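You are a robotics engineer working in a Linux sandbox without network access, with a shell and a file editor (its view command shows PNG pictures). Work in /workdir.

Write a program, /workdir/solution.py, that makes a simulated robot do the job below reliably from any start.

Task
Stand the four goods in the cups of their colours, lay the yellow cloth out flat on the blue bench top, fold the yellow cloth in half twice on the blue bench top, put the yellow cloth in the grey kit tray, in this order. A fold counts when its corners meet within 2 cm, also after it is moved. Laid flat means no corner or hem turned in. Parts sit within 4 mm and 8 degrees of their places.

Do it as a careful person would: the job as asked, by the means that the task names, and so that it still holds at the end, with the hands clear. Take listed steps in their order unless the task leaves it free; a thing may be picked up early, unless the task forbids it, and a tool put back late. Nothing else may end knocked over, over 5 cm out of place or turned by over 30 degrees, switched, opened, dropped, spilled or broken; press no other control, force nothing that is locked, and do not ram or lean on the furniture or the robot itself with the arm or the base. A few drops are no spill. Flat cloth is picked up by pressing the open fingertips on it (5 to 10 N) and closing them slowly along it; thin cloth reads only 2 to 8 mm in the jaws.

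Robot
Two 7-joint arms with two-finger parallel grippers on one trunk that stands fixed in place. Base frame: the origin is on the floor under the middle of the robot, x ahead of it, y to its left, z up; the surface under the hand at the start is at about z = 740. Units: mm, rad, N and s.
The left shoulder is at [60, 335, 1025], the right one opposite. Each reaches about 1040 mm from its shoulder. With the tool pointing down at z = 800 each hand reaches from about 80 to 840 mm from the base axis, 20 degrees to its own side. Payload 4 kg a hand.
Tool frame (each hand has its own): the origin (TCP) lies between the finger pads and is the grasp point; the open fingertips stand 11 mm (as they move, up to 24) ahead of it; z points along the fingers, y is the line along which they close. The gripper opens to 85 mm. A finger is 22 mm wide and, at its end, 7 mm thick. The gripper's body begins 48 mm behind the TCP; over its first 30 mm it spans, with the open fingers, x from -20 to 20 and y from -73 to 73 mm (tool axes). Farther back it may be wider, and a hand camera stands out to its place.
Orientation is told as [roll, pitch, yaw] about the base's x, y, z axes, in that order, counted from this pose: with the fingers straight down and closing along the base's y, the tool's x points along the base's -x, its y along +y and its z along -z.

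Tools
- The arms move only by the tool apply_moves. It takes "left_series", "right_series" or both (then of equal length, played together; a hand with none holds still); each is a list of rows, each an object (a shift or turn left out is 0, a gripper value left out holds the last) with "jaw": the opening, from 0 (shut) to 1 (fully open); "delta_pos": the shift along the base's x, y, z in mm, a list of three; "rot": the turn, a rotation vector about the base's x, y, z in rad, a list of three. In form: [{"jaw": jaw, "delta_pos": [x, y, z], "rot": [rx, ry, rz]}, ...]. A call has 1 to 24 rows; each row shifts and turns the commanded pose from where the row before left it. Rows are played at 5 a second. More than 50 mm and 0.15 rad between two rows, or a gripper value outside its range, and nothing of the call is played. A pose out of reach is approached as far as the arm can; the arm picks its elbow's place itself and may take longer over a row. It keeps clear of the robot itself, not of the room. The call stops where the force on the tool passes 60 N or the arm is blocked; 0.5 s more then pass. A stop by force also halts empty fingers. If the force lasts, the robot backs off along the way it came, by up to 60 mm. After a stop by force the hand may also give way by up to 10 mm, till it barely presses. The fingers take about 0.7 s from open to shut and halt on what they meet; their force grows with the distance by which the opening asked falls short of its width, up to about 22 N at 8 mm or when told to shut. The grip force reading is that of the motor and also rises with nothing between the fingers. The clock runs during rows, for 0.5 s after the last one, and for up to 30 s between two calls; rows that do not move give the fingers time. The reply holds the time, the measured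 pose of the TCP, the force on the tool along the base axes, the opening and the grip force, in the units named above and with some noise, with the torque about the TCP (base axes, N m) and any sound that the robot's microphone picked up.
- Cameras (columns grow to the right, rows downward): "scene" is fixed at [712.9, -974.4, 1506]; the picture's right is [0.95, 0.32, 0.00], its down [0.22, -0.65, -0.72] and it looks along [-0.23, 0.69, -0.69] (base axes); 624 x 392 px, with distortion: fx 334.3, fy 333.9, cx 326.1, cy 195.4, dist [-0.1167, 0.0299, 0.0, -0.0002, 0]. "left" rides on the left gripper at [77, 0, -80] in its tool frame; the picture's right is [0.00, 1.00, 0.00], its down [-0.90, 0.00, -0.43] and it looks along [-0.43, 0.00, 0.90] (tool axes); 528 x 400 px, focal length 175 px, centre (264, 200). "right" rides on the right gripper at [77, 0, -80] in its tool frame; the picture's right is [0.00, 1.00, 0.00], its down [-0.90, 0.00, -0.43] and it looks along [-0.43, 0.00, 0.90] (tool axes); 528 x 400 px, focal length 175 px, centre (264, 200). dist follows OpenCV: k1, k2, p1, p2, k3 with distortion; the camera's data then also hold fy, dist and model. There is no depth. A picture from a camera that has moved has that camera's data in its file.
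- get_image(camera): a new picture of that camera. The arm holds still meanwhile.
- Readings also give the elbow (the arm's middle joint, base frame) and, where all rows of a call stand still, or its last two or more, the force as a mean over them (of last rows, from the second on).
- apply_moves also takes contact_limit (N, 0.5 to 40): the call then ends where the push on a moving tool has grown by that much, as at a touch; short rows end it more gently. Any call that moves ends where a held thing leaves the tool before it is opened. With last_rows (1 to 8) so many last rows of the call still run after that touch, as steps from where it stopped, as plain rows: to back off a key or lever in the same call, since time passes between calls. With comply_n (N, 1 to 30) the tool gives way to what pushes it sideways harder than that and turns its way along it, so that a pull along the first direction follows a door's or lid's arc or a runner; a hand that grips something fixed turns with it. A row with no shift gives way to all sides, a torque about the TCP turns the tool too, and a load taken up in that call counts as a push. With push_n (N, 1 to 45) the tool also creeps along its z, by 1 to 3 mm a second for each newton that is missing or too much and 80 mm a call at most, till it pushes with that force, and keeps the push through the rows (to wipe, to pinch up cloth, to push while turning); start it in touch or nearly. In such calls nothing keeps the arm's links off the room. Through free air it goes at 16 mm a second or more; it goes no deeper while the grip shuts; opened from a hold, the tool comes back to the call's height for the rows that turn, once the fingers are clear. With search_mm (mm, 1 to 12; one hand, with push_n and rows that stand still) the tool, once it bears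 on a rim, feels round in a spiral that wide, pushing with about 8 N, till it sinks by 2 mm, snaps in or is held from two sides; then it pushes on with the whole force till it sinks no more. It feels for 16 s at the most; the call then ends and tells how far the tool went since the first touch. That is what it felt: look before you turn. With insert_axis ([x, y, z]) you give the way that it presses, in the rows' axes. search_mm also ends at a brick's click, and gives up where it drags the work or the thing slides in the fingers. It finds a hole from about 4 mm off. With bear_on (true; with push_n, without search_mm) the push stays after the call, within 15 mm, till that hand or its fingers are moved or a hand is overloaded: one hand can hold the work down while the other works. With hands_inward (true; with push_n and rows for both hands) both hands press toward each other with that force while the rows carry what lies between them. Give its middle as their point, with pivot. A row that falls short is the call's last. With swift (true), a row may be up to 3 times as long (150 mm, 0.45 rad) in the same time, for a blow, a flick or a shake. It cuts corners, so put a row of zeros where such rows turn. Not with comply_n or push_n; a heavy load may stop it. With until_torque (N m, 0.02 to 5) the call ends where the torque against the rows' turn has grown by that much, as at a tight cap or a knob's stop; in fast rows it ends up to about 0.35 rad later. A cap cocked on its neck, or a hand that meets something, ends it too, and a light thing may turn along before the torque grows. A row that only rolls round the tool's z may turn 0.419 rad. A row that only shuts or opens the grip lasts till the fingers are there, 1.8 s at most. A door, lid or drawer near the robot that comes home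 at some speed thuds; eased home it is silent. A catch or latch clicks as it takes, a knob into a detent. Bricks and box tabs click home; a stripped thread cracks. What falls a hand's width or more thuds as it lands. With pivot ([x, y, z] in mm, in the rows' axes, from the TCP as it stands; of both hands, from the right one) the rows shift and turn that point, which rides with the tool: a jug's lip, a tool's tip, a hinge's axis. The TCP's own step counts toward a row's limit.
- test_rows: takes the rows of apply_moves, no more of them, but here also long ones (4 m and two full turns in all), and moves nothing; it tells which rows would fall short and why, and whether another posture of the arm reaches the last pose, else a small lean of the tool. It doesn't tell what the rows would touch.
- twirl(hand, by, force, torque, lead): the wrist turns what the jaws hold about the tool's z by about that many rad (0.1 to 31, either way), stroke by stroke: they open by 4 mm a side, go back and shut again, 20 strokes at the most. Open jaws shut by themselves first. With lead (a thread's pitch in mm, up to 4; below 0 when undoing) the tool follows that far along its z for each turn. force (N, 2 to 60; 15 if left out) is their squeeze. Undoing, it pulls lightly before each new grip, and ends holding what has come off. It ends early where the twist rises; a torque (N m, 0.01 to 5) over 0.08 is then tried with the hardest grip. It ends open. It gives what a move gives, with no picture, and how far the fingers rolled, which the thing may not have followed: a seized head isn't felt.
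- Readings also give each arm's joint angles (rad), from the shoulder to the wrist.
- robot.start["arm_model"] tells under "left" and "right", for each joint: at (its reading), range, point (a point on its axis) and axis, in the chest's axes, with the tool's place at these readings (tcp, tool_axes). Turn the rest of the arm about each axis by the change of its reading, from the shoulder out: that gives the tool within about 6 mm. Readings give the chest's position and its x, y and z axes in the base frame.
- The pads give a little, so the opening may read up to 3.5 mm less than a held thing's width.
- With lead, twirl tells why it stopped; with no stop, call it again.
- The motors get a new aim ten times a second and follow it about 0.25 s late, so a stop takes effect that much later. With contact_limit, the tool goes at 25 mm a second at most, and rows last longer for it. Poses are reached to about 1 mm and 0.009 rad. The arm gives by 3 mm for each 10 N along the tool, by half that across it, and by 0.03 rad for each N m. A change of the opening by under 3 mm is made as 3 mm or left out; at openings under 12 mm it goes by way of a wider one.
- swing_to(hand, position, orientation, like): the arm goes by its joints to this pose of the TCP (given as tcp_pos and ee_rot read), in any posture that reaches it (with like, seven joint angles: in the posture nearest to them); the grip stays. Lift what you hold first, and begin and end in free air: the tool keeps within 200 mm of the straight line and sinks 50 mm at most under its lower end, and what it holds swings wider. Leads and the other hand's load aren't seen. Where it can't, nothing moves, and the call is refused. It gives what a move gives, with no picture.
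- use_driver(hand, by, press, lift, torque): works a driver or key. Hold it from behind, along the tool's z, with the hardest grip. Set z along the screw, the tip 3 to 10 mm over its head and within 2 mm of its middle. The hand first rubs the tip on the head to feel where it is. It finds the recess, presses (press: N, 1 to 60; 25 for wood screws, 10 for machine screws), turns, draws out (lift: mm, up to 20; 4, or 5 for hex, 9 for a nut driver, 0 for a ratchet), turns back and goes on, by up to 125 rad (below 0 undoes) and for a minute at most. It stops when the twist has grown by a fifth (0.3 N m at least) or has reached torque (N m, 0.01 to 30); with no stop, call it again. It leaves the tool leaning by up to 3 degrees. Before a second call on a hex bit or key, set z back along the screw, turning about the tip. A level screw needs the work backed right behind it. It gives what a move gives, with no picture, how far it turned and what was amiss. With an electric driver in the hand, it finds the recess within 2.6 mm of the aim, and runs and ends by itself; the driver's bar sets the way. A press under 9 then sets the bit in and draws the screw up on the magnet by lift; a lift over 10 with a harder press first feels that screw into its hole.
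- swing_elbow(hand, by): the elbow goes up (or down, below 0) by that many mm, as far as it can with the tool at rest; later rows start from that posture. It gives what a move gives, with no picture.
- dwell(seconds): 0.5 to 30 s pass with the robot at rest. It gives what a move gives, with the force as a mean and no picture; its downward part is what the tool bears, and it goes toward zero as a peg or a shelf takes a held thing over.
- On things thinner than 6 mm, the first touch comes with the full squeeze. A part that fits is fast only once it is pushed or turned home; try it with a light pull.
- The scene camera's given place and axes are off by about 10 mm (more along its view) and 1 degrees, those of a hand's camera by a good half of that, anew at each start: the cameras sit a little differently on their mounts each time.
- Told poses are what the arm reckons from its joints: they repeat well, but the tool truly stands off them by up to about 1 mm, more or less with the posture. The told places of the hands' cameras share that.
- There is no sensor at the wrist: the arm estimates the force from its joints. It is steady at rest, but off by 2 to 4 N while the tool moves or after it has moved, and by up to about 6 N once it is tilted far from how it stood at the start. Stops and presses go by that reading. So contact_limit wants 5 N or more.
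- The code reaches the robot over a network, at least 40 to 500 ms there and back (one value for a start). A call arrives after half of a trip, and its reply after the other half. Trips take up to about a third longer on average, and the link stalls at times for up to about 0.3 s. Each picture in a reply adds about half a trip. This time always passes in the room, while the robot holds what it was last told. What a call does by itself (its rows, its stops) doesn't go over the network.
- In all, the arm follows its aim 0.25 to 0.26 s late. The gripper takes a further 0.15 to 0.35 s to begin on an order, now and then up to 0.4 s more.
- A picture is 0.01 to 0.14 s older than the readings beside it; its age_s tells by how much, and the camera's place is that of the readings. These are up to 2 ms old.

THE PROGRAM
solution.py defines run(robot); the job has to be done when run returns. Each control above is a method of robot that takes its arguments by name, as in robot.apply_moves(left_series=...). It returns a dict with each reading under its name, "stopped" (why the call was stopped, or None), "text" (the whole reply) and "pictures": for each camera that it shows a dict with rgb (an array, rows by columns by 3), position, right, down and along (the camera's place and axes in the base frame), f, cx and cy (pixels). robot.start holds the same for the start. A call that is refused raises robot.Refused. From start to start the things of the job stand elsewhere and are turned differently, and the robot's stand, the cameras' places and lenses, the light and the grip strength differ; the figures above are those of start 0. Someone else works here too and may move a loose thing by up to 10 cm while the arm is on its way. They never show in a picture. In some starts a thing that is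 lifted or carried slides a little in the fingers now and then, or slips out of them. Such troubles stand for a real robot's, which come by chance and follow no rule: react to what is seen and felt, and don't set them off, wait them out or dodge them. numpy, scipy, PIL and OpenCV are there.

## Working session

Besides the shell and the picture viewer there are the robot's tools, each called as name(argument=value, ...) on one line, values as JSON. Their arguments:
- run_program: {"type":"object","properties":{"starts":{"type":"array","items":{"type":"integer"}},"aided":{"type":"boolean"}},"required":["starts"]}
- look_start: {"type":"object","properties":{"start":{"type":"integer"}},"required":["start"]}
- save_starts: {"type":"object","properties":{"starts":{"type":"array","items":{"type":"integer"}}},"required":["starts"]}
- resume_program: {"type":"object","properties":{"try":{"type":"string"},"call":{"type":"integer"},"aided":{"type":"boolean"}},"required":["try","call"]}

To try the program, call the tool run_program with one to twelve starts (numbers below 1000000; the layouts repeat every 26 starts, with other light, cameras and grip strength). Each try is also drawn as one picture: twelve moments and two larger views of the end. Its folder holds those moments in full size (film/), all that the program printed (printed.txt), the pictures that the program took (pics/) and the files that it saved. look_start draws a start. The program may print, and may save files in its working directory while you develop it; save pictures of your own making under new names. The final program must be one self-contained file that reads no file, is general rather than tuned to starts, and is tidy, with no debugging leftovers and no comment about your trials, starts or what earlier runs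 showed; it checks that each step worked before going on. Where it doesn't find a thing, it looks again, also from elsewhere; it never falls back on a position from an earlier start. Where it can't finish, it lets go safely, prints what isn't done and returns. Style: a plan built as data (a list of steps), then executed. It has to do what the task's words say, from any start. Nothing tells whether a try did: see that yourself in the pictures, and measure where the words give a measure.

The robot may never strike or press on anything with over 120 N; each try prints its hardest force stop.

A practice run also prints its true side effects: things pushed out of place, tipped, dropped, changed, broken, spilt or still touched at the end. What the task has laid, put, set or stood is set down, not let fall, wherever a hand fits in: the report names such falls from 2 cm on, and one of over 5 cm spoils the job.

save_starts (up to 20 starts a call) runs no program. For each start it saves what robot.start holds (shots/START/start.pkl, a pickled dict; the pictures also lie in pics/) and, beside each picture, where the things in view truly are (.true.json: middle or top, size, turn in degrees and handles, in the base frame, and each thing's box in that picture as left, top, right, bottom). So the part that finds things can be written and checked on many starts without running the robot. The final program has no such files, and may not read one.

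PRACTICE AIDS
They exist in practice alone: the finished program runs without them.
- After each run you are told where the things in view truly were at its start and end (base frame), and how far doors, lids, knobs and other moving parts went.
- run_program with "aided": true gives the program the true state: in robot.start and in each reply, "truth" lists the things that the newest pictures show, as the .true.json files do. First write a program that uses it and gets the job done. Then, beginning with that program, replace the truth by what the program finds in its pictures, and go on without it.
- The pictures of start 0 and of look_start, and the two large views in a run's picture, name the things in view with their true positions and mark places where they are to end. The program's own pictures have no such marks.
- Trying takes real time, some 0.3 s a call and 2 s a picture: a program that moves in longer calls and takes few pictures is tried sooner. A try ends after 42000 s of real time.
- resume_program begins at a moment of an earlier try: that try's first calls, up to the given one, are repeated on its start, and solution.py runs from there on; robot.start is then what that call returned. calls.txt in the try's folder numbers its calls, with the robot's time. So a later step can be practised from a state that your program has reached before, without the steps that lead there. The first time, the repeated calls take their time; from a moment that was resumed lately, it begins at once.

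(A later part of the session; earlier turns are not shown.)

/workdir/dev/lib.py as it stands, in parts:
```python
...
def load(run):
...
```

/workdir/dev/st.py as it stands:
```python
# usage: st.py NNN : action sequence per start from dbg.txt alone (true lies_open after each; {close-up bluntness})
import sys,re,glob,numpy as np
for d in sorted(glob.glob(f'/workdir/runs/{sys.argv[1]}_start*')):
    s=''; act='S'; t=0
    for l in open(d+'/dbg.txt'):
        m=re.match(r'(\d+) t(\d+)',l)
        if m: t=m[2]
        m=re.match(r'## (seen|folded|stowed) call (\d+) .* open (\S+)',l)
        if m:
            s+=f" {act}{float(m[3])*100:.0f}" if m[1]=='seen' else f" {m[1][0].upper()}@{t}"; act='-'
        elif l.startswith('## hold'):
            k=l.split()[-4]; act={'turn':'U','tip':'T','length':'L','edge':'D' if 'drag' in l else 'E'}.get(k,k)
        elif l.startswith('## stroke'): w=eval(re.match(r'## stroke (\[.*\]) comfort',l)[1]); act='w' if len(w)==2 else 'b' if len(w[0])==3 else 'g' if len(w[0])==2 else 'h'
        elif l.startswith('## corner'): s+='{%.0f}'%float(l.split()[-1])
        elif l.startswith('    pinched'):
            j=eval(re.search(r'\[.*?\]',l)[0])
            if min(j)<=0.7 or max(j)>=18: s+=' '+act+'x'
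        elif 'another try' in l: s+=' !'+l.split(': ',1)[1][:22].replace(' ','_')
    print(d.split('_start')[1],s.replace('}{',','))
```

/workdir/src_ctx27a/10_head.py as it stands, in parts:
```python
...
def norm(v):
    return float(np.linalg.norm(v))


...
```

View /workdir/view/a.png

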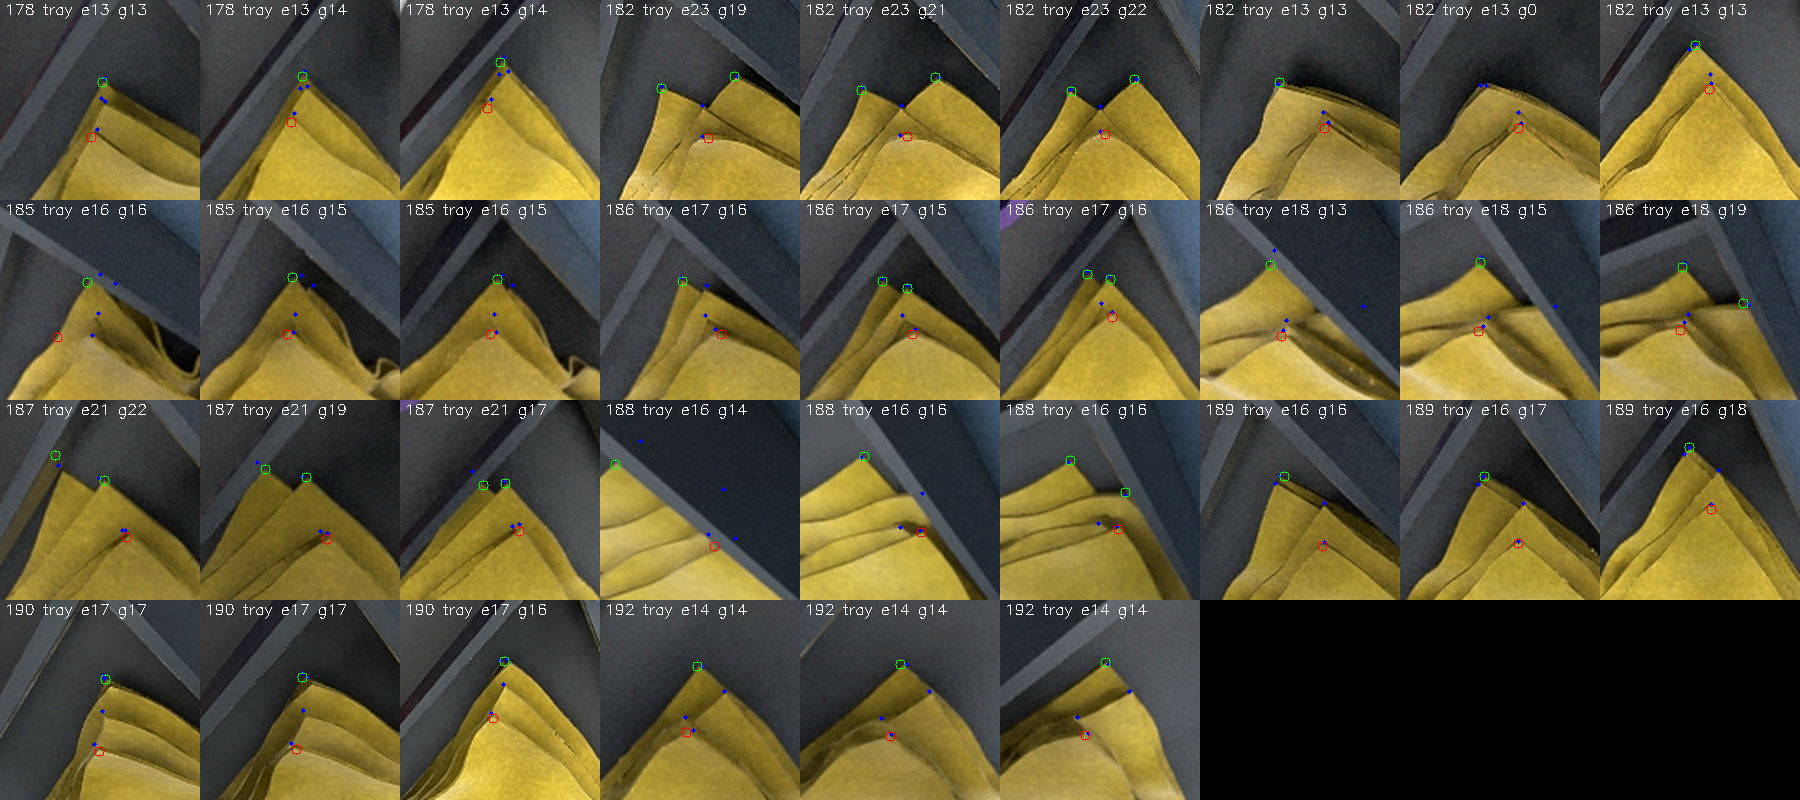

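```bash
cd /workdir && cat dev/t_c.py; cat dev/t_d.py; cat dev/t_q.py; cat exp/dbg.py; cat dev/hook.py; cat dev/lib.py
```

```text
# corner offsets (relative to their mean, layer order bottom..top after fold 2, in the sheet's frame at each stage)
import sys,glob,pickle,re,numpy as np
np.set_printoptions(precision=0,suppress=True,linewidth=200)
for d in sorted(glob.glob('/workdir/runs/%s_*'%sys.argv[1])):
    if sys.argv[2:] and d.split('start')[1] not in sys.argv[2:]: continue
    L=pickle.load(open(d+'/log.pkl','rb'))
    def tr(i):
        for e in L[i::-1]:
            for t in e[1].get('truth') or []:
                if 'own_corners' in t: return t
    order=None; first=True
    for line in open(d+'/dbg.txt'):
        m=re.match(r'## (?:res )?(folded|turned|stowed|under|fed|taken|pinched|down|out|up) call (\d+)',line)
        if not m: continue
        t=tr(min(int(m[2]),len(L)-1)); c=np.array(t['own_corners']); D=np.linalg.norm(c[:,None]-c,axis=2).max()
        if D>150: order=None; continue
        if order is None: order=np.argsort(c[:,2]); print(d[-12:])
        c=c[order]; o=c[:,:2].mean(0); u=o-t['centre'][:2]; a=np.arctan2(u[1],u[0])
        A=np.array([[np.cos(a+s),np.sin(a+s)] for s in (np.pi/4,-np.pi/4)])
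        r=np.c_[(c[:,:2]-o)@A.T,c[:,2]-740]
        print('  %-7s %3d  %2d  '%(m[1],int(m[2]),D),'  '.join('%3d %3d %3d'%tuple(np.round(x)) for x in r))
# corner error (3D/2D) through the stages of the last stow: t_d.py NNN..
import sys,glob,pickle,re,numpy as np
for n in sys.argv[1:]:
  for d in sorted(glob.glob('/workdir/runs/%s_*'%n)):
    out=[]
    for line in open(d+'/dbg.txt'):
        m=re.match(r'## (?:res )?(folded|turned|stowed|under|fed|taken|pinched|hanging|over|down|out|up) call (\d+) (?:rel )?(\[\[.*?\]\])(?: jaws ([\d.]+) ([\d.]+))?',line)
        if not m: continue
        c=np.array(eval(m[3]),float); D=np.linalg.norm(c[:,None]-c,axis=2).max()
        if D>100: continue
        if m[1] in('turned','under','fed','over','out'): continue
        s='%s %d'%(m[1][:4],D)
        if m[1] in('taken','hanging'): s+=' (r%d)'%np.linalg.norm(c,axis=1).mean()
        if m[1]=='hanging': s+=' jaws %s/%s'%(m[4][:3],m[5][:3])
        out.append(s)
    if out: print(d[-8:],' | '.join(out))
# pictures of the face-grip stow: t_q.py RUN..
import sys,re; sys.path.insert(0,'/workdir/dev'); from lib import *
ims=[]
for run in sys.argv[1:]:
    L,c,V=load(run); V={v.i:v for v in V}; txt=open('/workdir/runs/%s/dbg.txt'%run).read(); txt=txt[:txt.index('## stowed')+40]
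    last=lambda k:[int(x) for x in re.findall(r'## (?:res )?%s call (\d+)'%k,txt)][-1]
    for k,o in (('fed',0),('taken',0),('pinched',0),('hanging',0),('hanging',1),('down',0),('down',1),('out',0),('up',0),('stowed',0)):
        v=V[last(k)+o]; im=bgr(v); im=im[30:290,80:444] if k=='stowed' else im[110:310,124:404]
        im=cv2.resize(np.clip(im*1.25,0,255).astype(np.uint8),(308,220),interpolation=cv2.INTER_CUBIC)
        cv2.putText(im,'%s %s %s'%(run[-3:],k,v.hand[0]),(4,14),0,0.5,(255,255,255),1); ims.append(im)
tile(ims,5,sc=1)
# ======== dev helpers for the cloth stage
import os
_LIMIT = 1000
VAR = dict(trip=7.0, bias=8.0, lee=8.0, pics=True, apart=17.5)
def truth(job):
    for e in _LOG[::-1]:
        for t in e[1].get('truth') or []:
            if 'own_corners' in t: return t
def debug_tell(job, label, outline=None):
    t = truth(job)
    if not t: note(label, 'call', len(_LOG) - 1); return
    c = np.array(t['own_corners'])
    d = [norm(c[k] - c[(k + 1) % 4]) for k in range(4)] + [norm(c[0] - c[2]), norm(c[1] - c[3])]
    note(label, 'call', len(_LOG) - 1, c.astype(int).tolist(), np.round(d).astype(int).tolist(), 'open', t['lies_open'], 'top', t['top_z'], 'err %.0f/%.0f' % (max(d), max(norm((a - b)[:2]) for a in c for b in c)))
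def debug_look(job, hands, label):
    t = truth(job); a = job.arms
    if t:
        c = np.array(t['own_corners']); c = c[np.argsort(c[:, 2])]
        note('res', label, 'call', len(_LOG), 'rel', (c - a.tip('right')).round().astype(int).tolist(), 'jaws', a.opening('right'), a.opening('left'), 'tip', a.tip('right').round(), 'F', a.force('right').round())
    if VAR['pics']:
        for h in hands.split(): job.look(h)
def debug_corner(job, k, gap):
    note('corner', len(_LOG) - 1, k, gap)
def debug_hold(hold, lay, kind='fold'):
    note('hold', len(_LOG) - 1, {h: [*np.round(g.xy, 1).tolist(), round(float(g.yaw), 2), g.opening] for h, g in hold.grips.items()}, 'span', hold.span, 'lay', lay.end, lay.direction, round(norm(lay.end - lay.stops[0].middle)), kind, 'slack', hold.slack, 'drag' if lay.over_edge else 'land')
def debug_stroke(poses, push=0):
    note('stroke', [[(p.pos + p.rot[:, 2] * fingertip(0.0))[:2].round().astype(int).tolist() for p in path] for path in poses.values()], 'comfort', 0, [round(slant(p[0]), 2) for p in poses.values()])
def soft_goods(job):
    try: stand_goods(job)
    except Trouble as t: note('goods failed', t); free_carrier(job)
PLAN[1] = PLAN[1]._replace(action=soft_goods)
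# ======== dev only
import pickle as _pk, time as _tm, traceback as _tb
np.set_printoptions(precision=2, suppress=True, linewidth=220)
_f = open('dbg.txt', 'w'); _LOG = []
def _fmt(x):
    if isinstance(x, (float, np.floating)): return '%.2f' % x
    if isinstance(x, (Tray, Bench)): return str(np.array(x))
    return str(x)
def debug(*a): print('   ', *map(_fmt, a), file=_f, flush=True)
def note(*a): print('##', *map(_fmt, a), file=_f, flush=True)
class _Rec:
    def __init__(s, r): s._r = r; s.start = r.start; s.Refused = r.Refused; _LOG.append(('start', r.start, {}))
    def __getattr__(s, n):
        def f(**k):
            t = _tm.time(); r = getattr(s._r, n)(**k); _LOG.append((n, r, k))
            o = {a: b for a, b in k.items() if 'series' not in a}
            if 'left_tcp_pos' in r:
                hs = [h for h in HANDS if h + '_series' in k or k.get('hand') == h]
                print(len(_LOG) - 1, 't%.1f' % r['t'], n if n != 'apply_moves' else 'mv%d' % len(k[hs[0] + '_series']), o or '',
                      *['%s%s w%.1f F%s e%d' % (h[0], np.round(r[h + '_tcp_pos']).astype(int).tolist(), r[h + '_gripper_width'], np.round(r[h + '_contact_force']).astype(int).tolist(), r[h + '_elbow'][1]) for h in hs],
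                      r['stopped'] or '', *[f'{a}: {b}' for a, b in r.items() if 'reach' in a or 'sound' in a or 'heard' in a], file=_f, flush=True)
            else: print(len(_LOG) - 1, n, o, file=_f, flush=True)
            if r.get('t', 0) > globals().get('_LIMIT', 1e9): raise RuntimeError('dev time limit')
            return r
        return f
_run = run
_JOBS = []; _init0 = Job.__init__
def _init1(self, robot): _JOBS.append(self); _init0(self, robot)
Job.__init__ = _init1
def run(robot):
    t = _tm.time()
    try: _run(_Rec(robot))
    except Exception: print(_tb.format_exc(), file=_f, flush=True); print('CRASH')
    finally:
        print('wall %.0f cpu %.0f' % (_tm.time() - t, _tm.process_time()), file=_f, flush=True)
        for _, r, _k in _LOG:
            for p in (r.get('pictures') or {}).values():
                if 'rgb' in p: p['jpg'] = cv2.imencode('.jpg', p.pop('rgb')[..., ::-1], [cv2.IMWRITE_JPEG_QUALITY, 96, cv2.IMWRITE_JPEG_SAMPLING_FACTOR, cv2.IMWRITE_JPEG_SAMPLING_FACTOR_444])[1].tobytes()
        _pk.dump(_LOG, open('log.pkl', 'wb'))
        j = _JOBS[0]
        _pk.dump(dict(cams={h: vars(c) for h, c in j.cameras.items()}, bench=tuple(j.bench), tray=tuple(j.tray)), open('job.pkl', 'wb'))
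import glob,pickle,sys,time,os
os.environ.setdefault('OMP_NUM_THREADS','1'); os.environ.setdefault('OPENBLAS_NUM_THREADS','1')
exec(compile('\n\n'.join(open(f).read() for f in sorted(glob.glob('/workdir/src/*.py'))),'sol','exec'))
def debug(*a):
    if os.environ.get("D"): print("   ",*a)
VAR = dict(trip=7.0, bias=9.0, lee=8.0, pics=False, depth=43.0, push=13.0, splay=0.08, tilt=0.12)
def unevenness(o): return max((1-o.spread)/0.035,(CLOTH-o.sides.min())/12,o.corner_gaps.max()/10,o.raggedness/8)
np.set_printoptions(precision=2,suppress=True,linewidth=200)
def load(run):
    L=pickle.load(open(f'/workdir/runs/{run}/log.pkl','rb')); st=L[0][1]; cams={}; V=[]
    for e in L:
        for p in (e[1].get('pictures') or {}).values():
            if 'jpg' in p: p['rgb']=cv2.imdecode(np.frombuffer(p.pop('jpg'),np.uint8),1)[...,::-1].copy()
    for h in HANDS:
        if os.path.exists(f'/workdir/runs/{run}/job.pkl'):
            cams[h]=Camera.__new__(Camera); vars(cams[h]).update(pickle.load(open(f'/workdir/runs/{run}/job.pkl','rb'))['cams'][h])
        else: cams[h]=Camera(st['pictures'][h],np.array(st[h+'_tcp_pos'])); cams[h].balance(st['pictures'][h])
    last=None
    for i,e in enumerate(L):
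        r=e[1]
        if 'left_tcp_pos' in r: last=r
        for h in HANDS:
            if h in r.get('pictures',{}) and last:
                v=View(h,cams[h],r['pictures'][h],last[h+'_tcp_pos']); v.i=i; v.state=last; v.truth=r.get('truth'); V.append(v)
    return L,cams,V
def thing(T,n,key='centre'):
    for t in T or []:
        if n in t['name'] and key in t: return t
def bgr(v): return np.clip(v.rgb[:,:,::-1]*255,0,255).astype('uint8').copy()
def tile(ims,cols,out='/workdir/view/a.png',sc=1):
    ims=[cv2.resize(i,None,fx=sc,fy=sc,interpolation=cv2.INTER_AREA if sc<1 else cv2.INTER_CUBIC) for i in ims]
    h=max(i.shape[0] for i in ims); w=max(i.shape[1] for i in ims)
    ims=[cv2.copyMakeBorder(i,0,h-i.shape[0],0,w-i.shape[1],0) for i in ims]
    while len(ims)%cols: ims.append(np.zeros_like(ims[0]))
    cv2.imwrite(out,np.vstack([np.hstack(ims[i:i+cols]) for i in range(0,len(ims),cols)]))
_cal={}
def loadc(run):
    L,cams,V=load(run); f=f'/workdir/runs/{run}/fix.pkl'
    if os.path.exists(f'/workdir/runs/{run}/job.pkl'):
        j=pickle.load(open(f'/workdir/runs/{run}/job.pkl','rb')); return L,cams,V,Bench(*j['bench']),Tray(*j['tray'])
    if not os.path.exists(f):
        k=next((i for i in range(2,len(V)-7) if [v.hand for v in V[i:i+8]]==['left','right']*4),None)
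        b,t,a=calibrate(V[k:k+8],cams); pickle.dump(({h:cams[h].fix for h in cams},tuple(b),tuple(t)),open(f,'wb'))
    fx,b,t=pickle.load(open(f,'rb'))
    for h in cams: cams[h].fix=fx[h]
    return L,cams,V,Bench(*b),Tray(*t)
def topview(v,c=None,half=230,cell=1.0,z=743,marks=True):
    t=thing(v.truth,'cloth')
    if c is None: c=np.array(t['centre'][:2])
    g=np.arange(half,-half,-cell); G=np.stack(np.meshgrid(g,g,indexing='ij'),-1)+c
    im=cv2.remap(bgr(v),v.project(at(G,z)).astype('float32'),None,cv2.INTER_CUBIC)
    if t and marks:
        for k,p in enumerate(t['own_corners']):
            q=v.on_level(v.project(np.array(p)),z); px=((c+half-q)/cell)[::-1].astype(int)
            cv2.circle(im,tuple(map(int,px)),4,(0,0,255) if p[2]<748 else (255,0,255),1); cv2.putText(im,str(k),(int(px[0])+5,int(px[1])-5),0,0.4,(0,0,0),1)
    return im
def draw_outline(im,o,c,half=230,frame=True):
    px=lambda q:tuple(int(round(x)) for x in (c+half-q)[::-1])
    for p in o.points[::2]: cv2.circle(im,px(p),0,(0,0,0),-1)
    for k in o.corners: cv2.circle(im,px(o.points[k]),6,(255,255,255),1)
    if frame:
        for k in range(4): cv2.line(im,px(o.frame[k-1]),px(o.frame[k]),(0,255,0),1)
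def draw_grips(im,grips,c,half=230):
    for h,g in grips.items():
        a=along(g.yaw); n=across(a)
        for s in (-1,1):
            q=np.array([g.xy+a*u+n*s*(g.opening/2+w) for u,w in ((-11,0),(11,0),(11,7),(-11,7))])
            cv2.polylines(im,[np.round((c+half-q)[:,::-1]).astype(np.int32)],True,(0,0,255) if h=='right' else (255,0,0),2)
```

```bash
cd /workdir && cat > dev/t_e.py <<'EOF'
# per-layer corner offsets (u along the hands' crease-2 normal.., see header) at bench check, down and stowed: t_e.py NNN..
import sys,glob,pickle,re,numpy as np
rows=[]
for n in sys.argv[1:]:
 for d in sorted(glob.glob('/workdir/runs/%s_*'%n)):
    L=pickle.load(open(d+'/log.pkl','rb'))
    def tr(i):
        for e in L[i::-1]:
            for t in e[1].get('truth') or []:
                if 'own_corners' in t: return t
    st={}
    for line in open(d+'/dbg.txt'):
        m=re.match(r'## (?:res )?(folded|turned|stowed|under|fed|taken|pinched|down|out|up) call (\d+)',line)
        if not m: continue
        st[m[1]]=tr(min(int(m[2]),len(L)-1))
        if m[1]!='stowed': continue
        c=np.array(st['turned']['own_corners']); order=np.argsort(c[:,2]); out=[]; row=[]
        for k in ('turned','taken','down','stowed'):
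            t=st[k]; c=np.array(t['own_corners'])[order]
            if k in('turned','taken'):
                u=np.array(st['turned']['own_corners']).mean(0)[:2]-st['turned']['centre'][:2]; a=np.arctan2(u[1],u[0]); s=(-np.pi/4,np.pi/4)
            else:
                u=np.array(st['stowed']['own_corners']).mean(0)[:2]-st['stowed']['centre'][:2]; a=np.arctan2(u[1],u[0]); s=(np.pi/4,-np.pi/4)
            A=np.array([[np.cos(a+x),np.sin(a+x)] for x in s])
            r=np.c_[(c[:,:2]-c[:,:2].mean(0))@A.T,c[:,2]-(740 if k in('turned','taken') else 744)]; row.append(r)
            out.append('%2d:'%np.linalg.norm(c[:,None]-c,axis=2).max()+' '.join('%3d,%3d,%3d'%tuple(np.round(x)) for x in r))
        print(d[-3:],' |'.join(out)); rows.append(row)
print('mean',' |'.join('   '+' '.join('%3d,%3d,%3d'%tuple(np.round(x)) for x in r) for r in np.mean(rows,0)))
EOF
python3 dev/t_e.py 107 108; python3 dev/t_q.py 108_start182 108_start186 108_start187
```

```text
152 19: -3, -2, -7  -2,  3, -5   4, -6,  5   1,  4, 11 |12: -2, -4, 10  -2,  3, 15   2, -4, 10   2,  5, 18 |12:  3, -3, 40  -2,  2, 44   1, -4, 37  -2,  5, 44 |13:  0, -3, 12  -2,  4,  9   1, -6,  4   1,  4,  1
178 12: -1, -5,  3   2,  3,  5  -4,  6,  7   3, -4,  9 |18: -1, -7,  4   1,  1, 10  -2,  6, 17   2,  0, 10 |18:  2, -8, 34   5,  1, 40  -5,  7, 43  -1,  0, 38 |12: -2, -7,  7   0,  4,  8   2,  4,  1   0,  0,  3
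182 15:  0, -3, -3  -2, 10, -3   2, -4,  1   0, -3,  5 |19: -2, -2,  0  -2, 11, 14   2, -6,  5   2, -3, 11 |16:  0, -9, 43  -1,  6, 50   3, -1, 36  -1,  4, 34 |23: -4, -5, 13  -4, 12,  4  -1, -2,  5   9, -6,  2
182 10:  0,  5,  0  -4, -3,  0  -1, -2,  2   5,  1,  2 |15:  4,  4, 18  -5, -5,  9  -3, -3, 11   4,  3, 13 |11:  1,  5, 44  -2, -5, 40  -2, -2, 41   3,  2, 43 |12:  6, -1,  8  -6, -1,  9  -4,  0,  8   5,  2, 11
183 20:  3,  8, -5  -7, -4,  0  -4, -9,  1   8,  5,  7 |23:  1, 10, 22  -7, -7, 11  -3, -9, 10   9,  6, 17 |22: -2,  9, 54  -2, -6, 42  -1, -8, 39   6,  4, 48 |26:  0, 13,  1  -9, -3, 10  -7, -4,  6  16, -6,  2
184 21:  3,  4, -2  -7,  4, -1  -6, -2,  2  10, -6,  7 |28:  3,  7, 21 -10,  0, 19  -9, -1, 19  16, -6, 10 |25:  2,  4, 44  -7,  2, 42  -6,  1, 40  12, -7, 29 |34:  3,  5,  9 -12,  3,  7 -11,  4,  5  19,-12,  2
185 11: -3, -2, -2   1, -5,  3   4,  2,  4  -1,  5,  7 |15: -2, -4, 10   2, -5,  9   2,  4, 16  -2,  6, 20 |16:  0, -5, 39   2, -6, 37   4,  3, 43  -5,  7, 45 |16: -1, -3, 15  -1, -4,  6   3,  4,  1  -1,  4,  1
186 11: -6,  3, -3   3,  0, -1  -1, -6,  1   4,  2,  4 |12: -4, -1, 12   3,  3, 17  -1, -6, 10   3,  3, 18 |11:  0, -2, 44   1,  3, 46  -1, -5, 40   0,  5, 45 |17: -6,  0, 13   1,  4,  5  -2, -3,  7   7, -1,  1
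186 12:  0,  6, -3   2, -6, -3  -3, -3, -2   0,  3,  5 |15:  0,  9, 13   2, -6,  7  -2, -6,  7   0,  3, 16 |15:  2,  4, 49   2, -5, 37  -1, -4, 39  -4,  6, 44 |18: -4, 12,  9  -1, -4, 11  -2, -6, 12   7, -1,  2
187 12: -5, -2, -2  -1, -5,  2   3,  5,  4   4,  2,  5 |12: -4, -3, 11  -1, -5, 11   2,  5, 18   3,  3, 18 |11:  0, -3, 42  -3, -5, 40   2,  4, 46   2,  4, 45 |20: -8,  1,  9  -7, -2,  5   3,  4,  3  12, -2,  1
188 11:  1, -4,  0   3,  0,  0  -5,  2,  2   1,  3,  9 |10:  1, -3,  8   3,  2, 12  -4, -2,  9   0,  3, 16 |11:  1, -5, 38   3,  1, 42  -2, -2, 41  -2,  6, 43 |16: -4, -3,  8   1,  7,  7  -5,  1,  8   8, -5,  1
189 12: -6,  0, -3   6, -2, -2  -1,  0,  0   2,  2,  0 |12: -7, -4, 14   5,  0, 15  -2,  1, 16   4,  2, 18 | 7: -3, -3, 38   2,  0, 38  -1,  0, 40   1,  2, 40 |16: -9, -3,  9   6, -2,  4  -4,  4,  6   6,  0,  3
189 20:  3,  7, -2  -4, -8, -1   5, -9,  4  -4,  9,  7 |26: -2,  8, 20  -2, -9,  4   6, -8,  4  -3,  9, 22 |28: -1,  9, 51   2, -9, 36   8, -9, 35  -9,  9, 50 |21: -2, 13,  3  -7, -7, 11  -1, -7,  6   9,  2,  4
190 22: -1, -3, -4   0, -2, -3   3,  0,  8  -2,  4, 17 |27: -8, -7,-10   1, -3, -3   3,  2,  1   4,  8,  9 |16: -3, -8, 33   3, -3, 35   3,  2, 38  -3,  8, 38 |16: -3, -8, 14  -1,  1, 11   2,  5,  6   2,  2,  1
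192 17: -1, -3, -5  -4,  3,  0   2, -6,  1   3,  6,  9 |15: -1, -5,  5  -5,  5, 14   1, -5,  5   4,  5, 15 |15:  3, -3, 22  -7,  1, 33   4, -2, 22   0,  3, 31 |14: -2, -4, 11  -3,  6,  5   0, -5,  7   4,  4,  1
mean     -1,  1, -3  -1, -1, -1   0, -2,  3   2,  2,  7 |    -2,  0, 11  -1, -1, 11   0, -2, 11   3,  3, 15 |     0, -1, 41   0, -1, 40   0, -1, 39   0,  4, 41 |    -2,  0,  9  -3,  1,  7  -2,  0,  6   7, -1,  2
```

View /workdir/view/a.png

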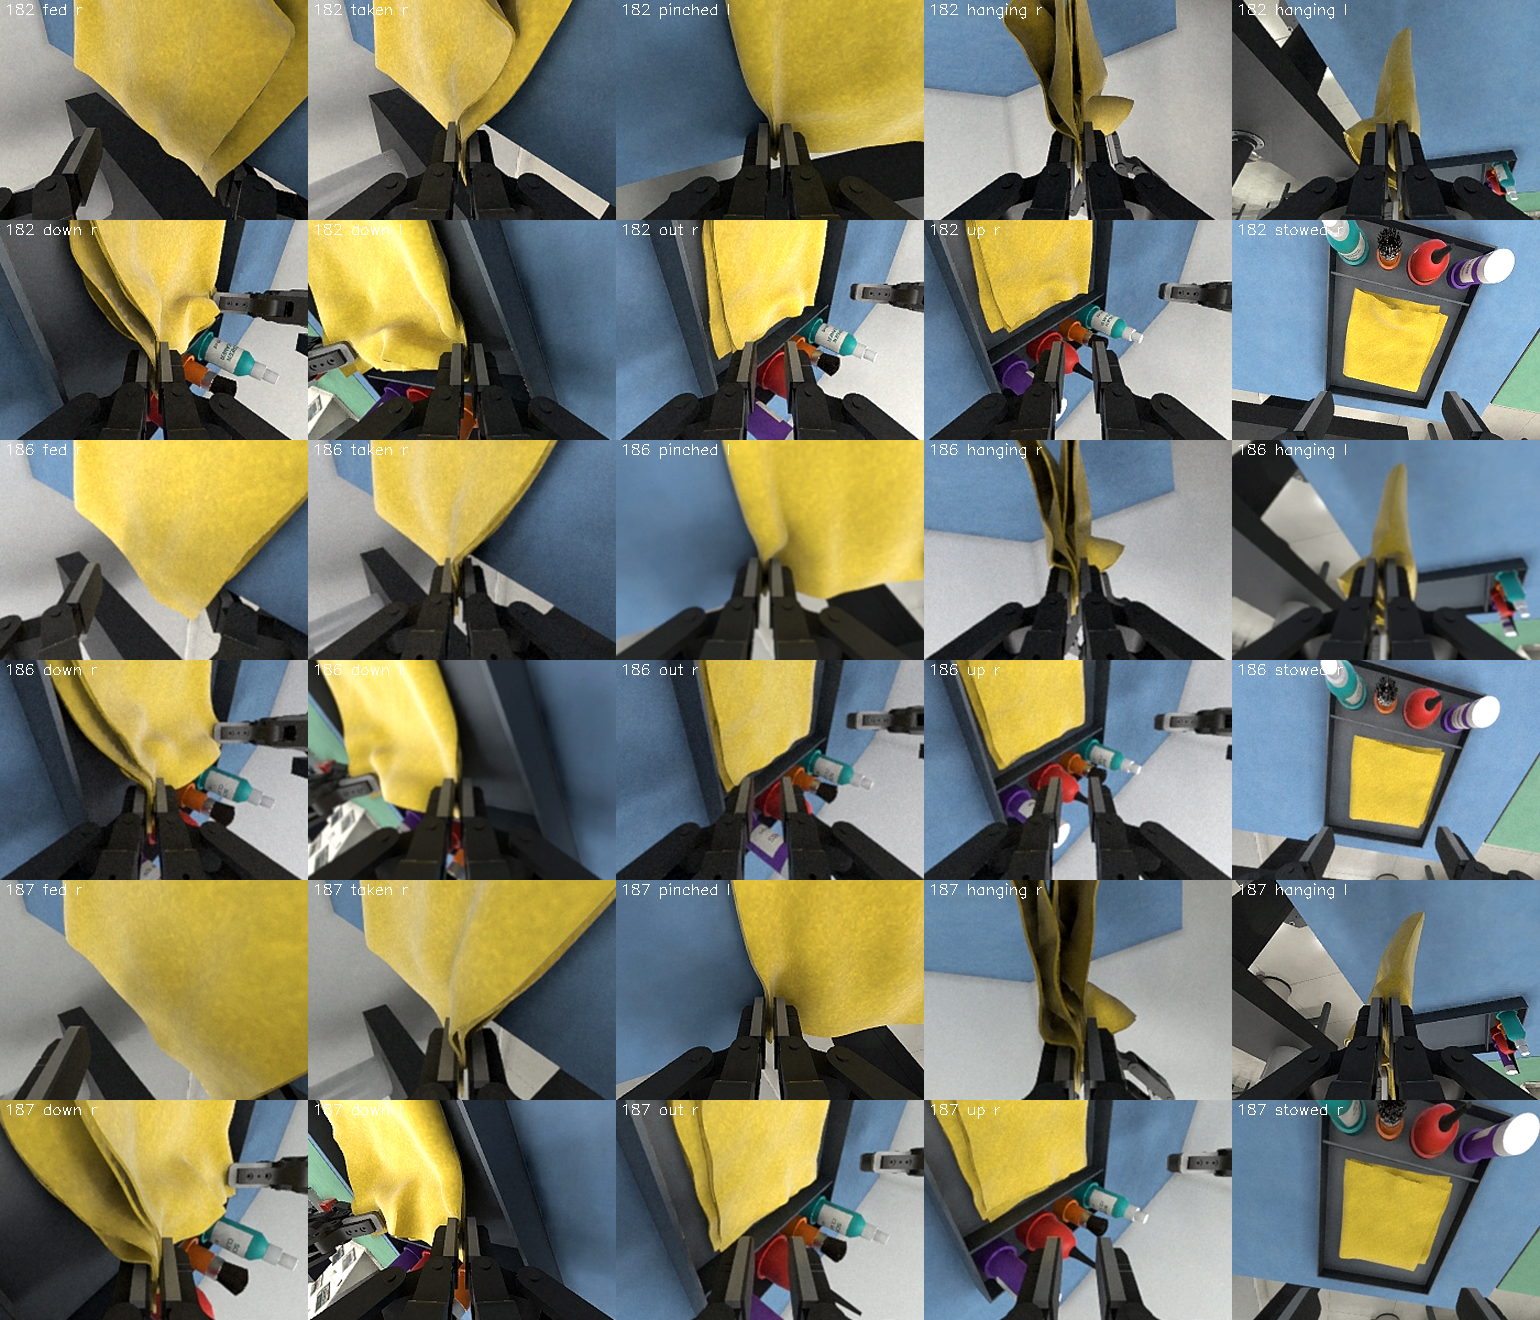

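```bash
cd /workdir && python3 dev/st.py 108 2>&1 | cut -c1-900
```

```text
178  S26 T43 L44 Ex E44 Ex E43 E47 L47 Ex E46 E76 E71 E86 w91 w98{0,4,4,0} F@547 F@648 S@783 -26 -26 !stopped_in_row_4_(left T26 T20 T26 T25 L29 E45 T31 T40 L38 E46 L58 E92 w97{0,8} g98
182  S24 T56 L51 E73 w76 E92 w100{1,-1,3,1} F@397 F@516 S@657 -27 -27 T51 L58 E90 w98{2,3,2,1} F@847 F@961 S@1107 -27 -27 !stopped_in_row_13_(lef T57 E58
183  S23 T34 L57 Ex E58 E87 w93 w96{2} b96 h98{0,1} E96 w99{4} b99{1,2} U75 E97 w98 b99{16} g99 b99{14} h100{2,2,2} U77 E95 w95 w100{5} g100{5,8} h100{4,1,2} F@781 F@876 S@1001 -28 -28 T50 Lx L49 L47 E64 L75 E89
184  S19 T28 L43 E74 E81 w90 w96{4,4,4,3} w99{5,4,3,3} F@438 -x F@565 S@706 -28 -28 !the_cloth_slipped_out_ T28 T22 T22 T42 L47 Ex E48 E95 w97{2,2,1,1} F@971 F@1075 -26 -26 T44 L54
185  S24 T49 Lx L49 L59 E83 E86 w98{5} b99{4,2,0} F@448 F@547 S@677 -26 -26 T20 T36 L26 E37 L41 E70 E92 w97{2,2,1,3} F@976 F@1076
186  S22 T34 L44 E74 w85 E97 w99{1,4,3,1} F@339 F@432 S@562 -26 -26 T26 T30 L74 w86 D90 w97 w97{-2,3,1,3} F@812 F@914 S@1041 -26 -26 T22 T23 T28
187  S20 T36 L48 E98 w99{3,1,1,1} F@332 F@429 S@563 -27 -27 T22 T24 T51 L47 E60 T51 T51 L47 E81 E74 E91 w94 w96{2,0,2,1} w97{1,1,1,2} F@1030 F@1130
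188  S19 T36 L42 E51 L49 E61 E88 w93 w98 b98{5} g98{7} h99{6,-1,2,3} F@443 F@551 S@681 -27 -27 T40 L60 E89 w99{3,1,8} h99 b99{12,0} U75 E95 w98{10} h98{4,2} b99{5,0} F@1046 F@1154
189  !it_slid_in_the_fingers S19 T44 Lx L43 L38 Ex E38 E76 E97 w98{3,8} g100{4,2,4} F@440 F@536 S@653 -27 -27 T37 L55 Ex E56 Ex E56 E77 L54 E92 w96{2,4,4,0} w98{1,3,6} g98{5,1} F@968 F@1065 S@1183 -28 -28
190  S22 T28 T51 L54 E74 E62 E74 Tx T73 T44 T43 L45 E72 E92 w99{1,-1,2,11} h99{5} F@714 F@834 S@981 -26 -26 !stopped_in_row_13_(lef T38 T49 L50 E75
191  S19 T46 L48 E46 L41 T39 L57 E86 w89 w91 w98{10} h99{11,1,8} g99{5,5} g98{0} U76 E94 w98{1,11} h99{8} h99{11,2,1} U75 E93 w99{2,6,0,4} F@810 F@924 -26 -26 !stopped_in_row_10_(lef T26 T28 T31 T41 L51 E94 w96{5} g96{2,6,3}
192  !it_slid_in_the_fingers S22 T36 L41 E96 w98 b98 h96{1,3,1} U77 E96 w98{3,1} b100{14} h100{6,2} F@617 F@748 S@902 -26 -26 T45 T46 L50 E97{2,8,8} h97{3,3,3} F@1131
```

```bash
cd /workdir && cat src/74_spread.py; cat dev/st.py
```

```text
# ---------------------------------------------------------------- spreading the cloth

# One lift and lay: by a "tip" alone, by the two ends of the "length", or by the corners of an "edge";
# a "turn" is a lift by two opposite sides after which the cloth is laid the other side up.
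Lift = namedtuple("Lift", "kind hold lay")


def tip_grip(outline, index, opening=48.0):
    """A grip that closes across a tip of the outline."""
    tip = outline.points[index]
    flanks = outline.points[(index + np.r_[-22:-8, 9:23]) % len(outline.points)]
    inward = unit(flanks.mean(0) - tip)
    return Grip(tip + 26 * inward, heading(inward), opening)


def flank_grip(outline, index, partner, opening):
    """A grip on the edge beside a tip, on the side that lies farther from the line to the partner tip."""
    points = outline.points
    flanks = [points[(index + way * np.array([26, 36, 46])) % len(points)][::way] for way in (1, -1)]
    axis = unit(points[partner] - points[index])
    before, place, after = max(flanks, key=lambda flank: abs(cross(axis, flank[1] - points[index])))
    inward = across(unit(after - before))
    return Grip(place + 12 * inward, heading(inward), opening)


def corner_grip(outline, index, partner, opening):
    """A grip at a corner that closes along the edge toward the partner corner, with the inner finger at rest."""
    if outline.angles(50.0)[index] < 1.2:
        return tip_grip(outline, index)
    corner = outline.points[index]
    edge = unit(outline.points[partner] - corner)
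    inward = across(edge) * np.sign(cross(edge, outline.middle - corner))
    xy = corner + edge * (opening / 2 + 5) + 11 * inward
    for _ in range(20):
        inner, outer = (outline.depth(xy + side * opening / 2 * edge) for side in (1, -1))
        if inner < 8:
            xy = xy + 1.5 * inward
        elif outer < 4:
            xy = xy + 1.5 * edge
    return Grip(xy, heading(inward), opening, opening / 2 * edge)


def edge_pairs(outline, last):
    """Pairs of corners, as (cost, first, second), ordered by how much they look like the ends of one of the
    cloth's own edges. What trailed in the last lay hung lowest, so it is a true corner."""
    points, angles = outline.points, outline.angles(30.0)
    ahead = points @ last.lay.direction if last else np.zeros(len(points))
    ahead = (ahead - ahead.min()) / (200 if outline.spread > 0.92 else 15)
    pairs = []
    for first, second in itertools.permutations(outline.corners, 2):
        chord = points[second] - points[first]
        offsets = cross(outline.between(first, second) - points[first], unit(chord))
        if 210 < norm(chord) < 345 and offsets.max() < 70:
            cost = max(CLOTH - 5 - norm(chord), 3 * (norm(chord) - CLOTH - 8), 0) / 25
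            cost += offsets.max() / 12 - offsets.min() / 25 + ahead[[first, second]].min()
            bluntness = np.maximum(np.abs(angles[[first, second]] - np.pi / 2) - 0.2, 0).sum()
            pairs.append((cost + bluntness * (2 if outline.spread > 0.6 else 1), first, second))
    return sorted(pairs)


def has_side_hem(outline, line):
    """Whether nearly flat cloth is narrower along a line than across it. Such a hem stays turned in while the cloth
    hangs from that line, so the cloth is laid askew, for the hands to reach one of its long edges next."""
    sides = np.roll(outline.sides, -outline.side_toward(across(line)))
    return outline.spread > 0.88 and sides[::2].mean() < sides[1::2].mean() - 15


def lift_by_two(job, kind, grips):
    """The lift by two grips, laid sideways on, or None if the arms cannot make it."""
    def lays_for(hold):
        body = cross(along(hold.heading), job.cloth.middle - hold.middle)
        signs = [np.sign(body) * (1 if kind == "turn" else -1)] if abs(body) > 40 else [1, -1]
        length = 230.0 if kind == "turn" else 295 * min(1.0, 295 / hold.span)
        width, angles, drags = max(hold.span, CLOTH), [0, 0.3, -0.3], []
        if kind == "edge" and has_side_hem(job.cloth, along(hold.heading)):
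            angles = [0.75, -0.75, 0.5, -0.5]
        elif kind == "edge" and job.cloth.spread > 0.8 and -1 in signs:
            drags = plan_drags(job, width, 305.0, (60, 35))
        return drags + plan_landings(job, np.pi / 2 + np.array(angles), hold.span, width, length, [460, 400, 340], signs)

    hold, lay, comfort = best_hold(job, grips, lays_for)
    debug("comfort", comfort)
    return Lift(kind, hold, lay) if comfort > 0 and hold.span > 165 else None


def side_grips(outline, k, share, inset, opening):
    """Grips that close along side k, at a share of its length, and along the opposite side, straight across."""
    return [Grip(point + inset * inward, heading(inward), opening)
            for point, inward in (outline.side_point(k, share), outline.side_point((k + 2) % 4, 1 - share))]


def lift_to_turn(job, way, opening):
    """The lift that turns the cloth over. It leaves a wide flap with the corner that lies in this direction on top."""
    k = job.cloth.corner_toward(way)
    options = sorted([(k, 0.22), ((k - 1) % 4, 0.78)], key=lambda side: abs(job.cloth.side_point(*side)[1][0]))
    return next(filter(None, (lift_by_two(job, "turn", side_grips(job.cloth, *side, 12.0, opening)) for side in options)), None)


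def lift_by_edge(job, last, limit, opening):
    outline = job.cloth
    for cost, first, second in edge_pairs(outline, last)[:4]:
        debug("pair", cost, outline.points[first].round(), outline.points[second].round())
        grips = [corner_grip(outline, first, second, opening), corner_grip(outline, second, first, opening)]
        lift = cost < limit and lift_by_two(job, "edge", grips)
        if lift:
            lift.hold.slack = np.clip(CLOTH - 8 - norm(outline.points[first] - outline.points[second]), 0, 14)
            return lift
    return None


def lift_by_length(job, last, opening):
    """One grip is taken beside the blunter end, so that the two free corners do not come to lie on each other."""
    outline, points = job.cloth, job.cloth.points
    distances = np.linalg.norm(points[:, None] - points, axis=2)
    ends = np.unravel_index(distances.argmax(), distances.shape)
    if distances.max() < 290:
        return None
    if last.kind == "tip":
        sharp, blunt = sorted(ends, key=lambda end: -points[end] @ last.lay.direction)
    else:
        sharp, blunt = sorted(ends, key=lambda end: outline.angles(60.0)[end])
    second = flank_grip(outline, blunt, sharp, opening) if distances.max() > 350 else tip_grip(outline, blunt)
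    return lift_by_two(job, "length", [tip_grip(outline, sharp), second])


def lift_by_tip(job, last, opening, skip):
    """The lift by the tip that trailed last, else by another one, else by a place within the outline,
    leaving out so many that have failed. Folded cloth is first taken by the corner of its top layer alone."""
    outline = job.cloth
    merits = np.linalg.norm(outline.points - outline.middle, axis=1) - 12 * outline.angles(24.0)
    if last:
        merits -= outline.points @ last.lay.direction
    tips = sorted({*outline.corners, merits.argmax()}, key=lambda index: -merits[index])
    grips = [tip_grip(outline, index, opening) for index in tips[:4]]
    grips += [Grip((point + outline.middle) / 2, yaw, opening)
              for point in [outline.middle, *outline.points[tips[:4]]] for yaw in job.tray.yaw + np.array([0, np.pi / 2])]
    if job.loose_corner is not None:
        inward = unit(outline.middle - job.loose_corner)
        grips.insert(0, Grip(job.loose_corner + 45 * inward, heading(inward), opening - 16))
    lays = plan_landings(job, [0.0, -0.5], 0.0, 220, 410.0, [490, 450, 410], [1])
    holds = (best_hold(job, [grip], lambda _: lays) for grip in grips if outline.depth(grip.xy) > 0)
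    lifts = list(itertools.islice((Lift("tip", hold, lay) for hold, lay, comfort in holds if comfort > -5), skip + 1))
    if not lifts:
        raise Trouble("the cloth lies out of reach")
    return lifts[skip % len(lifts)]


def next_lift(job, history, misses, blunt):
    """Choose how to lift the cloth next. Hung from one tip, it shows a true corner; hung by its length, a second
    one next to it; hung by these two, it opens. A narrow grip takes the top layer alone but may miss."""
    spread, last, kinds = job.cloth.spread, (history or [None])[-1], [lift.kind for lift in history]
    opening = (44.0 if spread > 0.85 else 40.0 if spread > 0.56 else 36.0) + 5 * min(misses, 4)
    lift = blunt and lift_to_turn(job, blunt[0], opening)
    patience = 9 if spread > 0.8 else 6
    if spread > 0.56 and kinds[-patience:] != ["edge"] * patience or kinds[-1:] == ["length"]:
        lift = lift or lift_by_edge(job, last, 9.0, opening)
    elif kinds[-1:] != ["edge"]:
        lift = lift_by_edge(job, last, 1.2, opening)
    # Where the first rounds have not opened the cloth, it is hung from two tips in turn.
    second_tip = kinds.count("tip") > 2 and kinds[-1] == "tip" != kinds[-2]
    if not lift and kinds[-1:] != ["length"] and "tip" in kinds[-3:] and not second_tip:
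        lift = lift_by_length(job, last, opening)
    return lift or lift_by_tip(job, last, (40.0 if kinds.count("tip") > 1 else 48.0) + 6 * min(misses, 5), misses // 2)


def spread_cloth(job):
    """Lift and lay the cloth, each time by better corners, and smooth it until it lies flat and ready to fold."""
    history, misses = [], 0
    for _ in range(40):
        try:
            look_at_cloth(job)
            last = history[-1] if history else None
            turns, blunt = [lift.kind for lift in history].count("turn"), None
            if not last or last.kind != "turn":
                blunt = smooth_cloth(job, last.lay.direction if last else along(0.0), UPRIGHT + max(turns - 1, 0))
            if blunt == [] and plan_first_fold(job):
                return
            lift = next_lift(job, history, misses, blunt)
            debug_hold(lift.hold, lift.lay, lift.kind)
            if not pinch(job, lift.hold):
                misses += 1
                continue
            job.loose_corner = None
            hang_and_lay(job, lift.hold, lift.lay)
            open_hands(job, {hand: SIDE[hand] * norm(grip.draw) * along(lift.lay.heading)
                             for hand, grip in lift.hold.grips.items()}, 56.0)
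            history, misses = history + [lift], 0
            job.cloth_place = lift.lay.end - (205 if lift.kind == "tip" else 140) * lift.lay.direction
        except Trouble as trouble:
            note(f"The cloth needs another try: {trouble}.")
            free_hands(job)
            history, misses = [], misses + 1
            if misses > 7:
                break
    raise Trouble("the cloth does not lie flat")
# usage: st.py NNN : action sequence per start from dbg.txt alone (true lies_open after each; {close-up bluntness})
import sys,re,glob,numpy as np
for d in sorted(glob.glob(f'/workdir/runs/{sys.argv[1]}_start*')):
    s=''; act='S'; t=0
    for l in open(d+'/dbg.txt'):
        m=re.match(r'(\d+) t(\d+)',l)
        if m: t=m[2]
        m=re.match(r'## (seen|folded|stowed) call (\d+) .* open (\S+)',l)
        if m:
            s+=f" {act}{float(m[3])*100:.0f}" if m[1]=='seen' else f" {m[1][0].upper()}@{t}"; act='-'
        elif l.startswith('## hold'):
            k=l.split()[-4]; act={'turn':'U','tip':'T','length':'L','edge':'D' if 'drag' in l else 'E'}.get(k,k)
        elif l.startswith('## stroke'): w=eval(re.match(r'## stroke (\[.*\]) comfort',l)[1]); act='w' if len(w)==2 else 'b' if len(w[0])==3 else 'g' if len(w[0])==2 else 'h'
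        elif l.startswith('## corner'): s+='{%.0f}'%float(l.split()[-1])
        elif l.startswith('    pinched'):
            j=eval(re.search(r'\[.*?\]',l)[0])
            if min(j)<=0.7 or max(j)>=18: s+=' '+act+'x'
        elif 'another try' in l: s+=' !'+l.split(': ',1)[1][:22].replace(' ','_')
    print(d.split('_start')[1],s.replace('}{',','))
```

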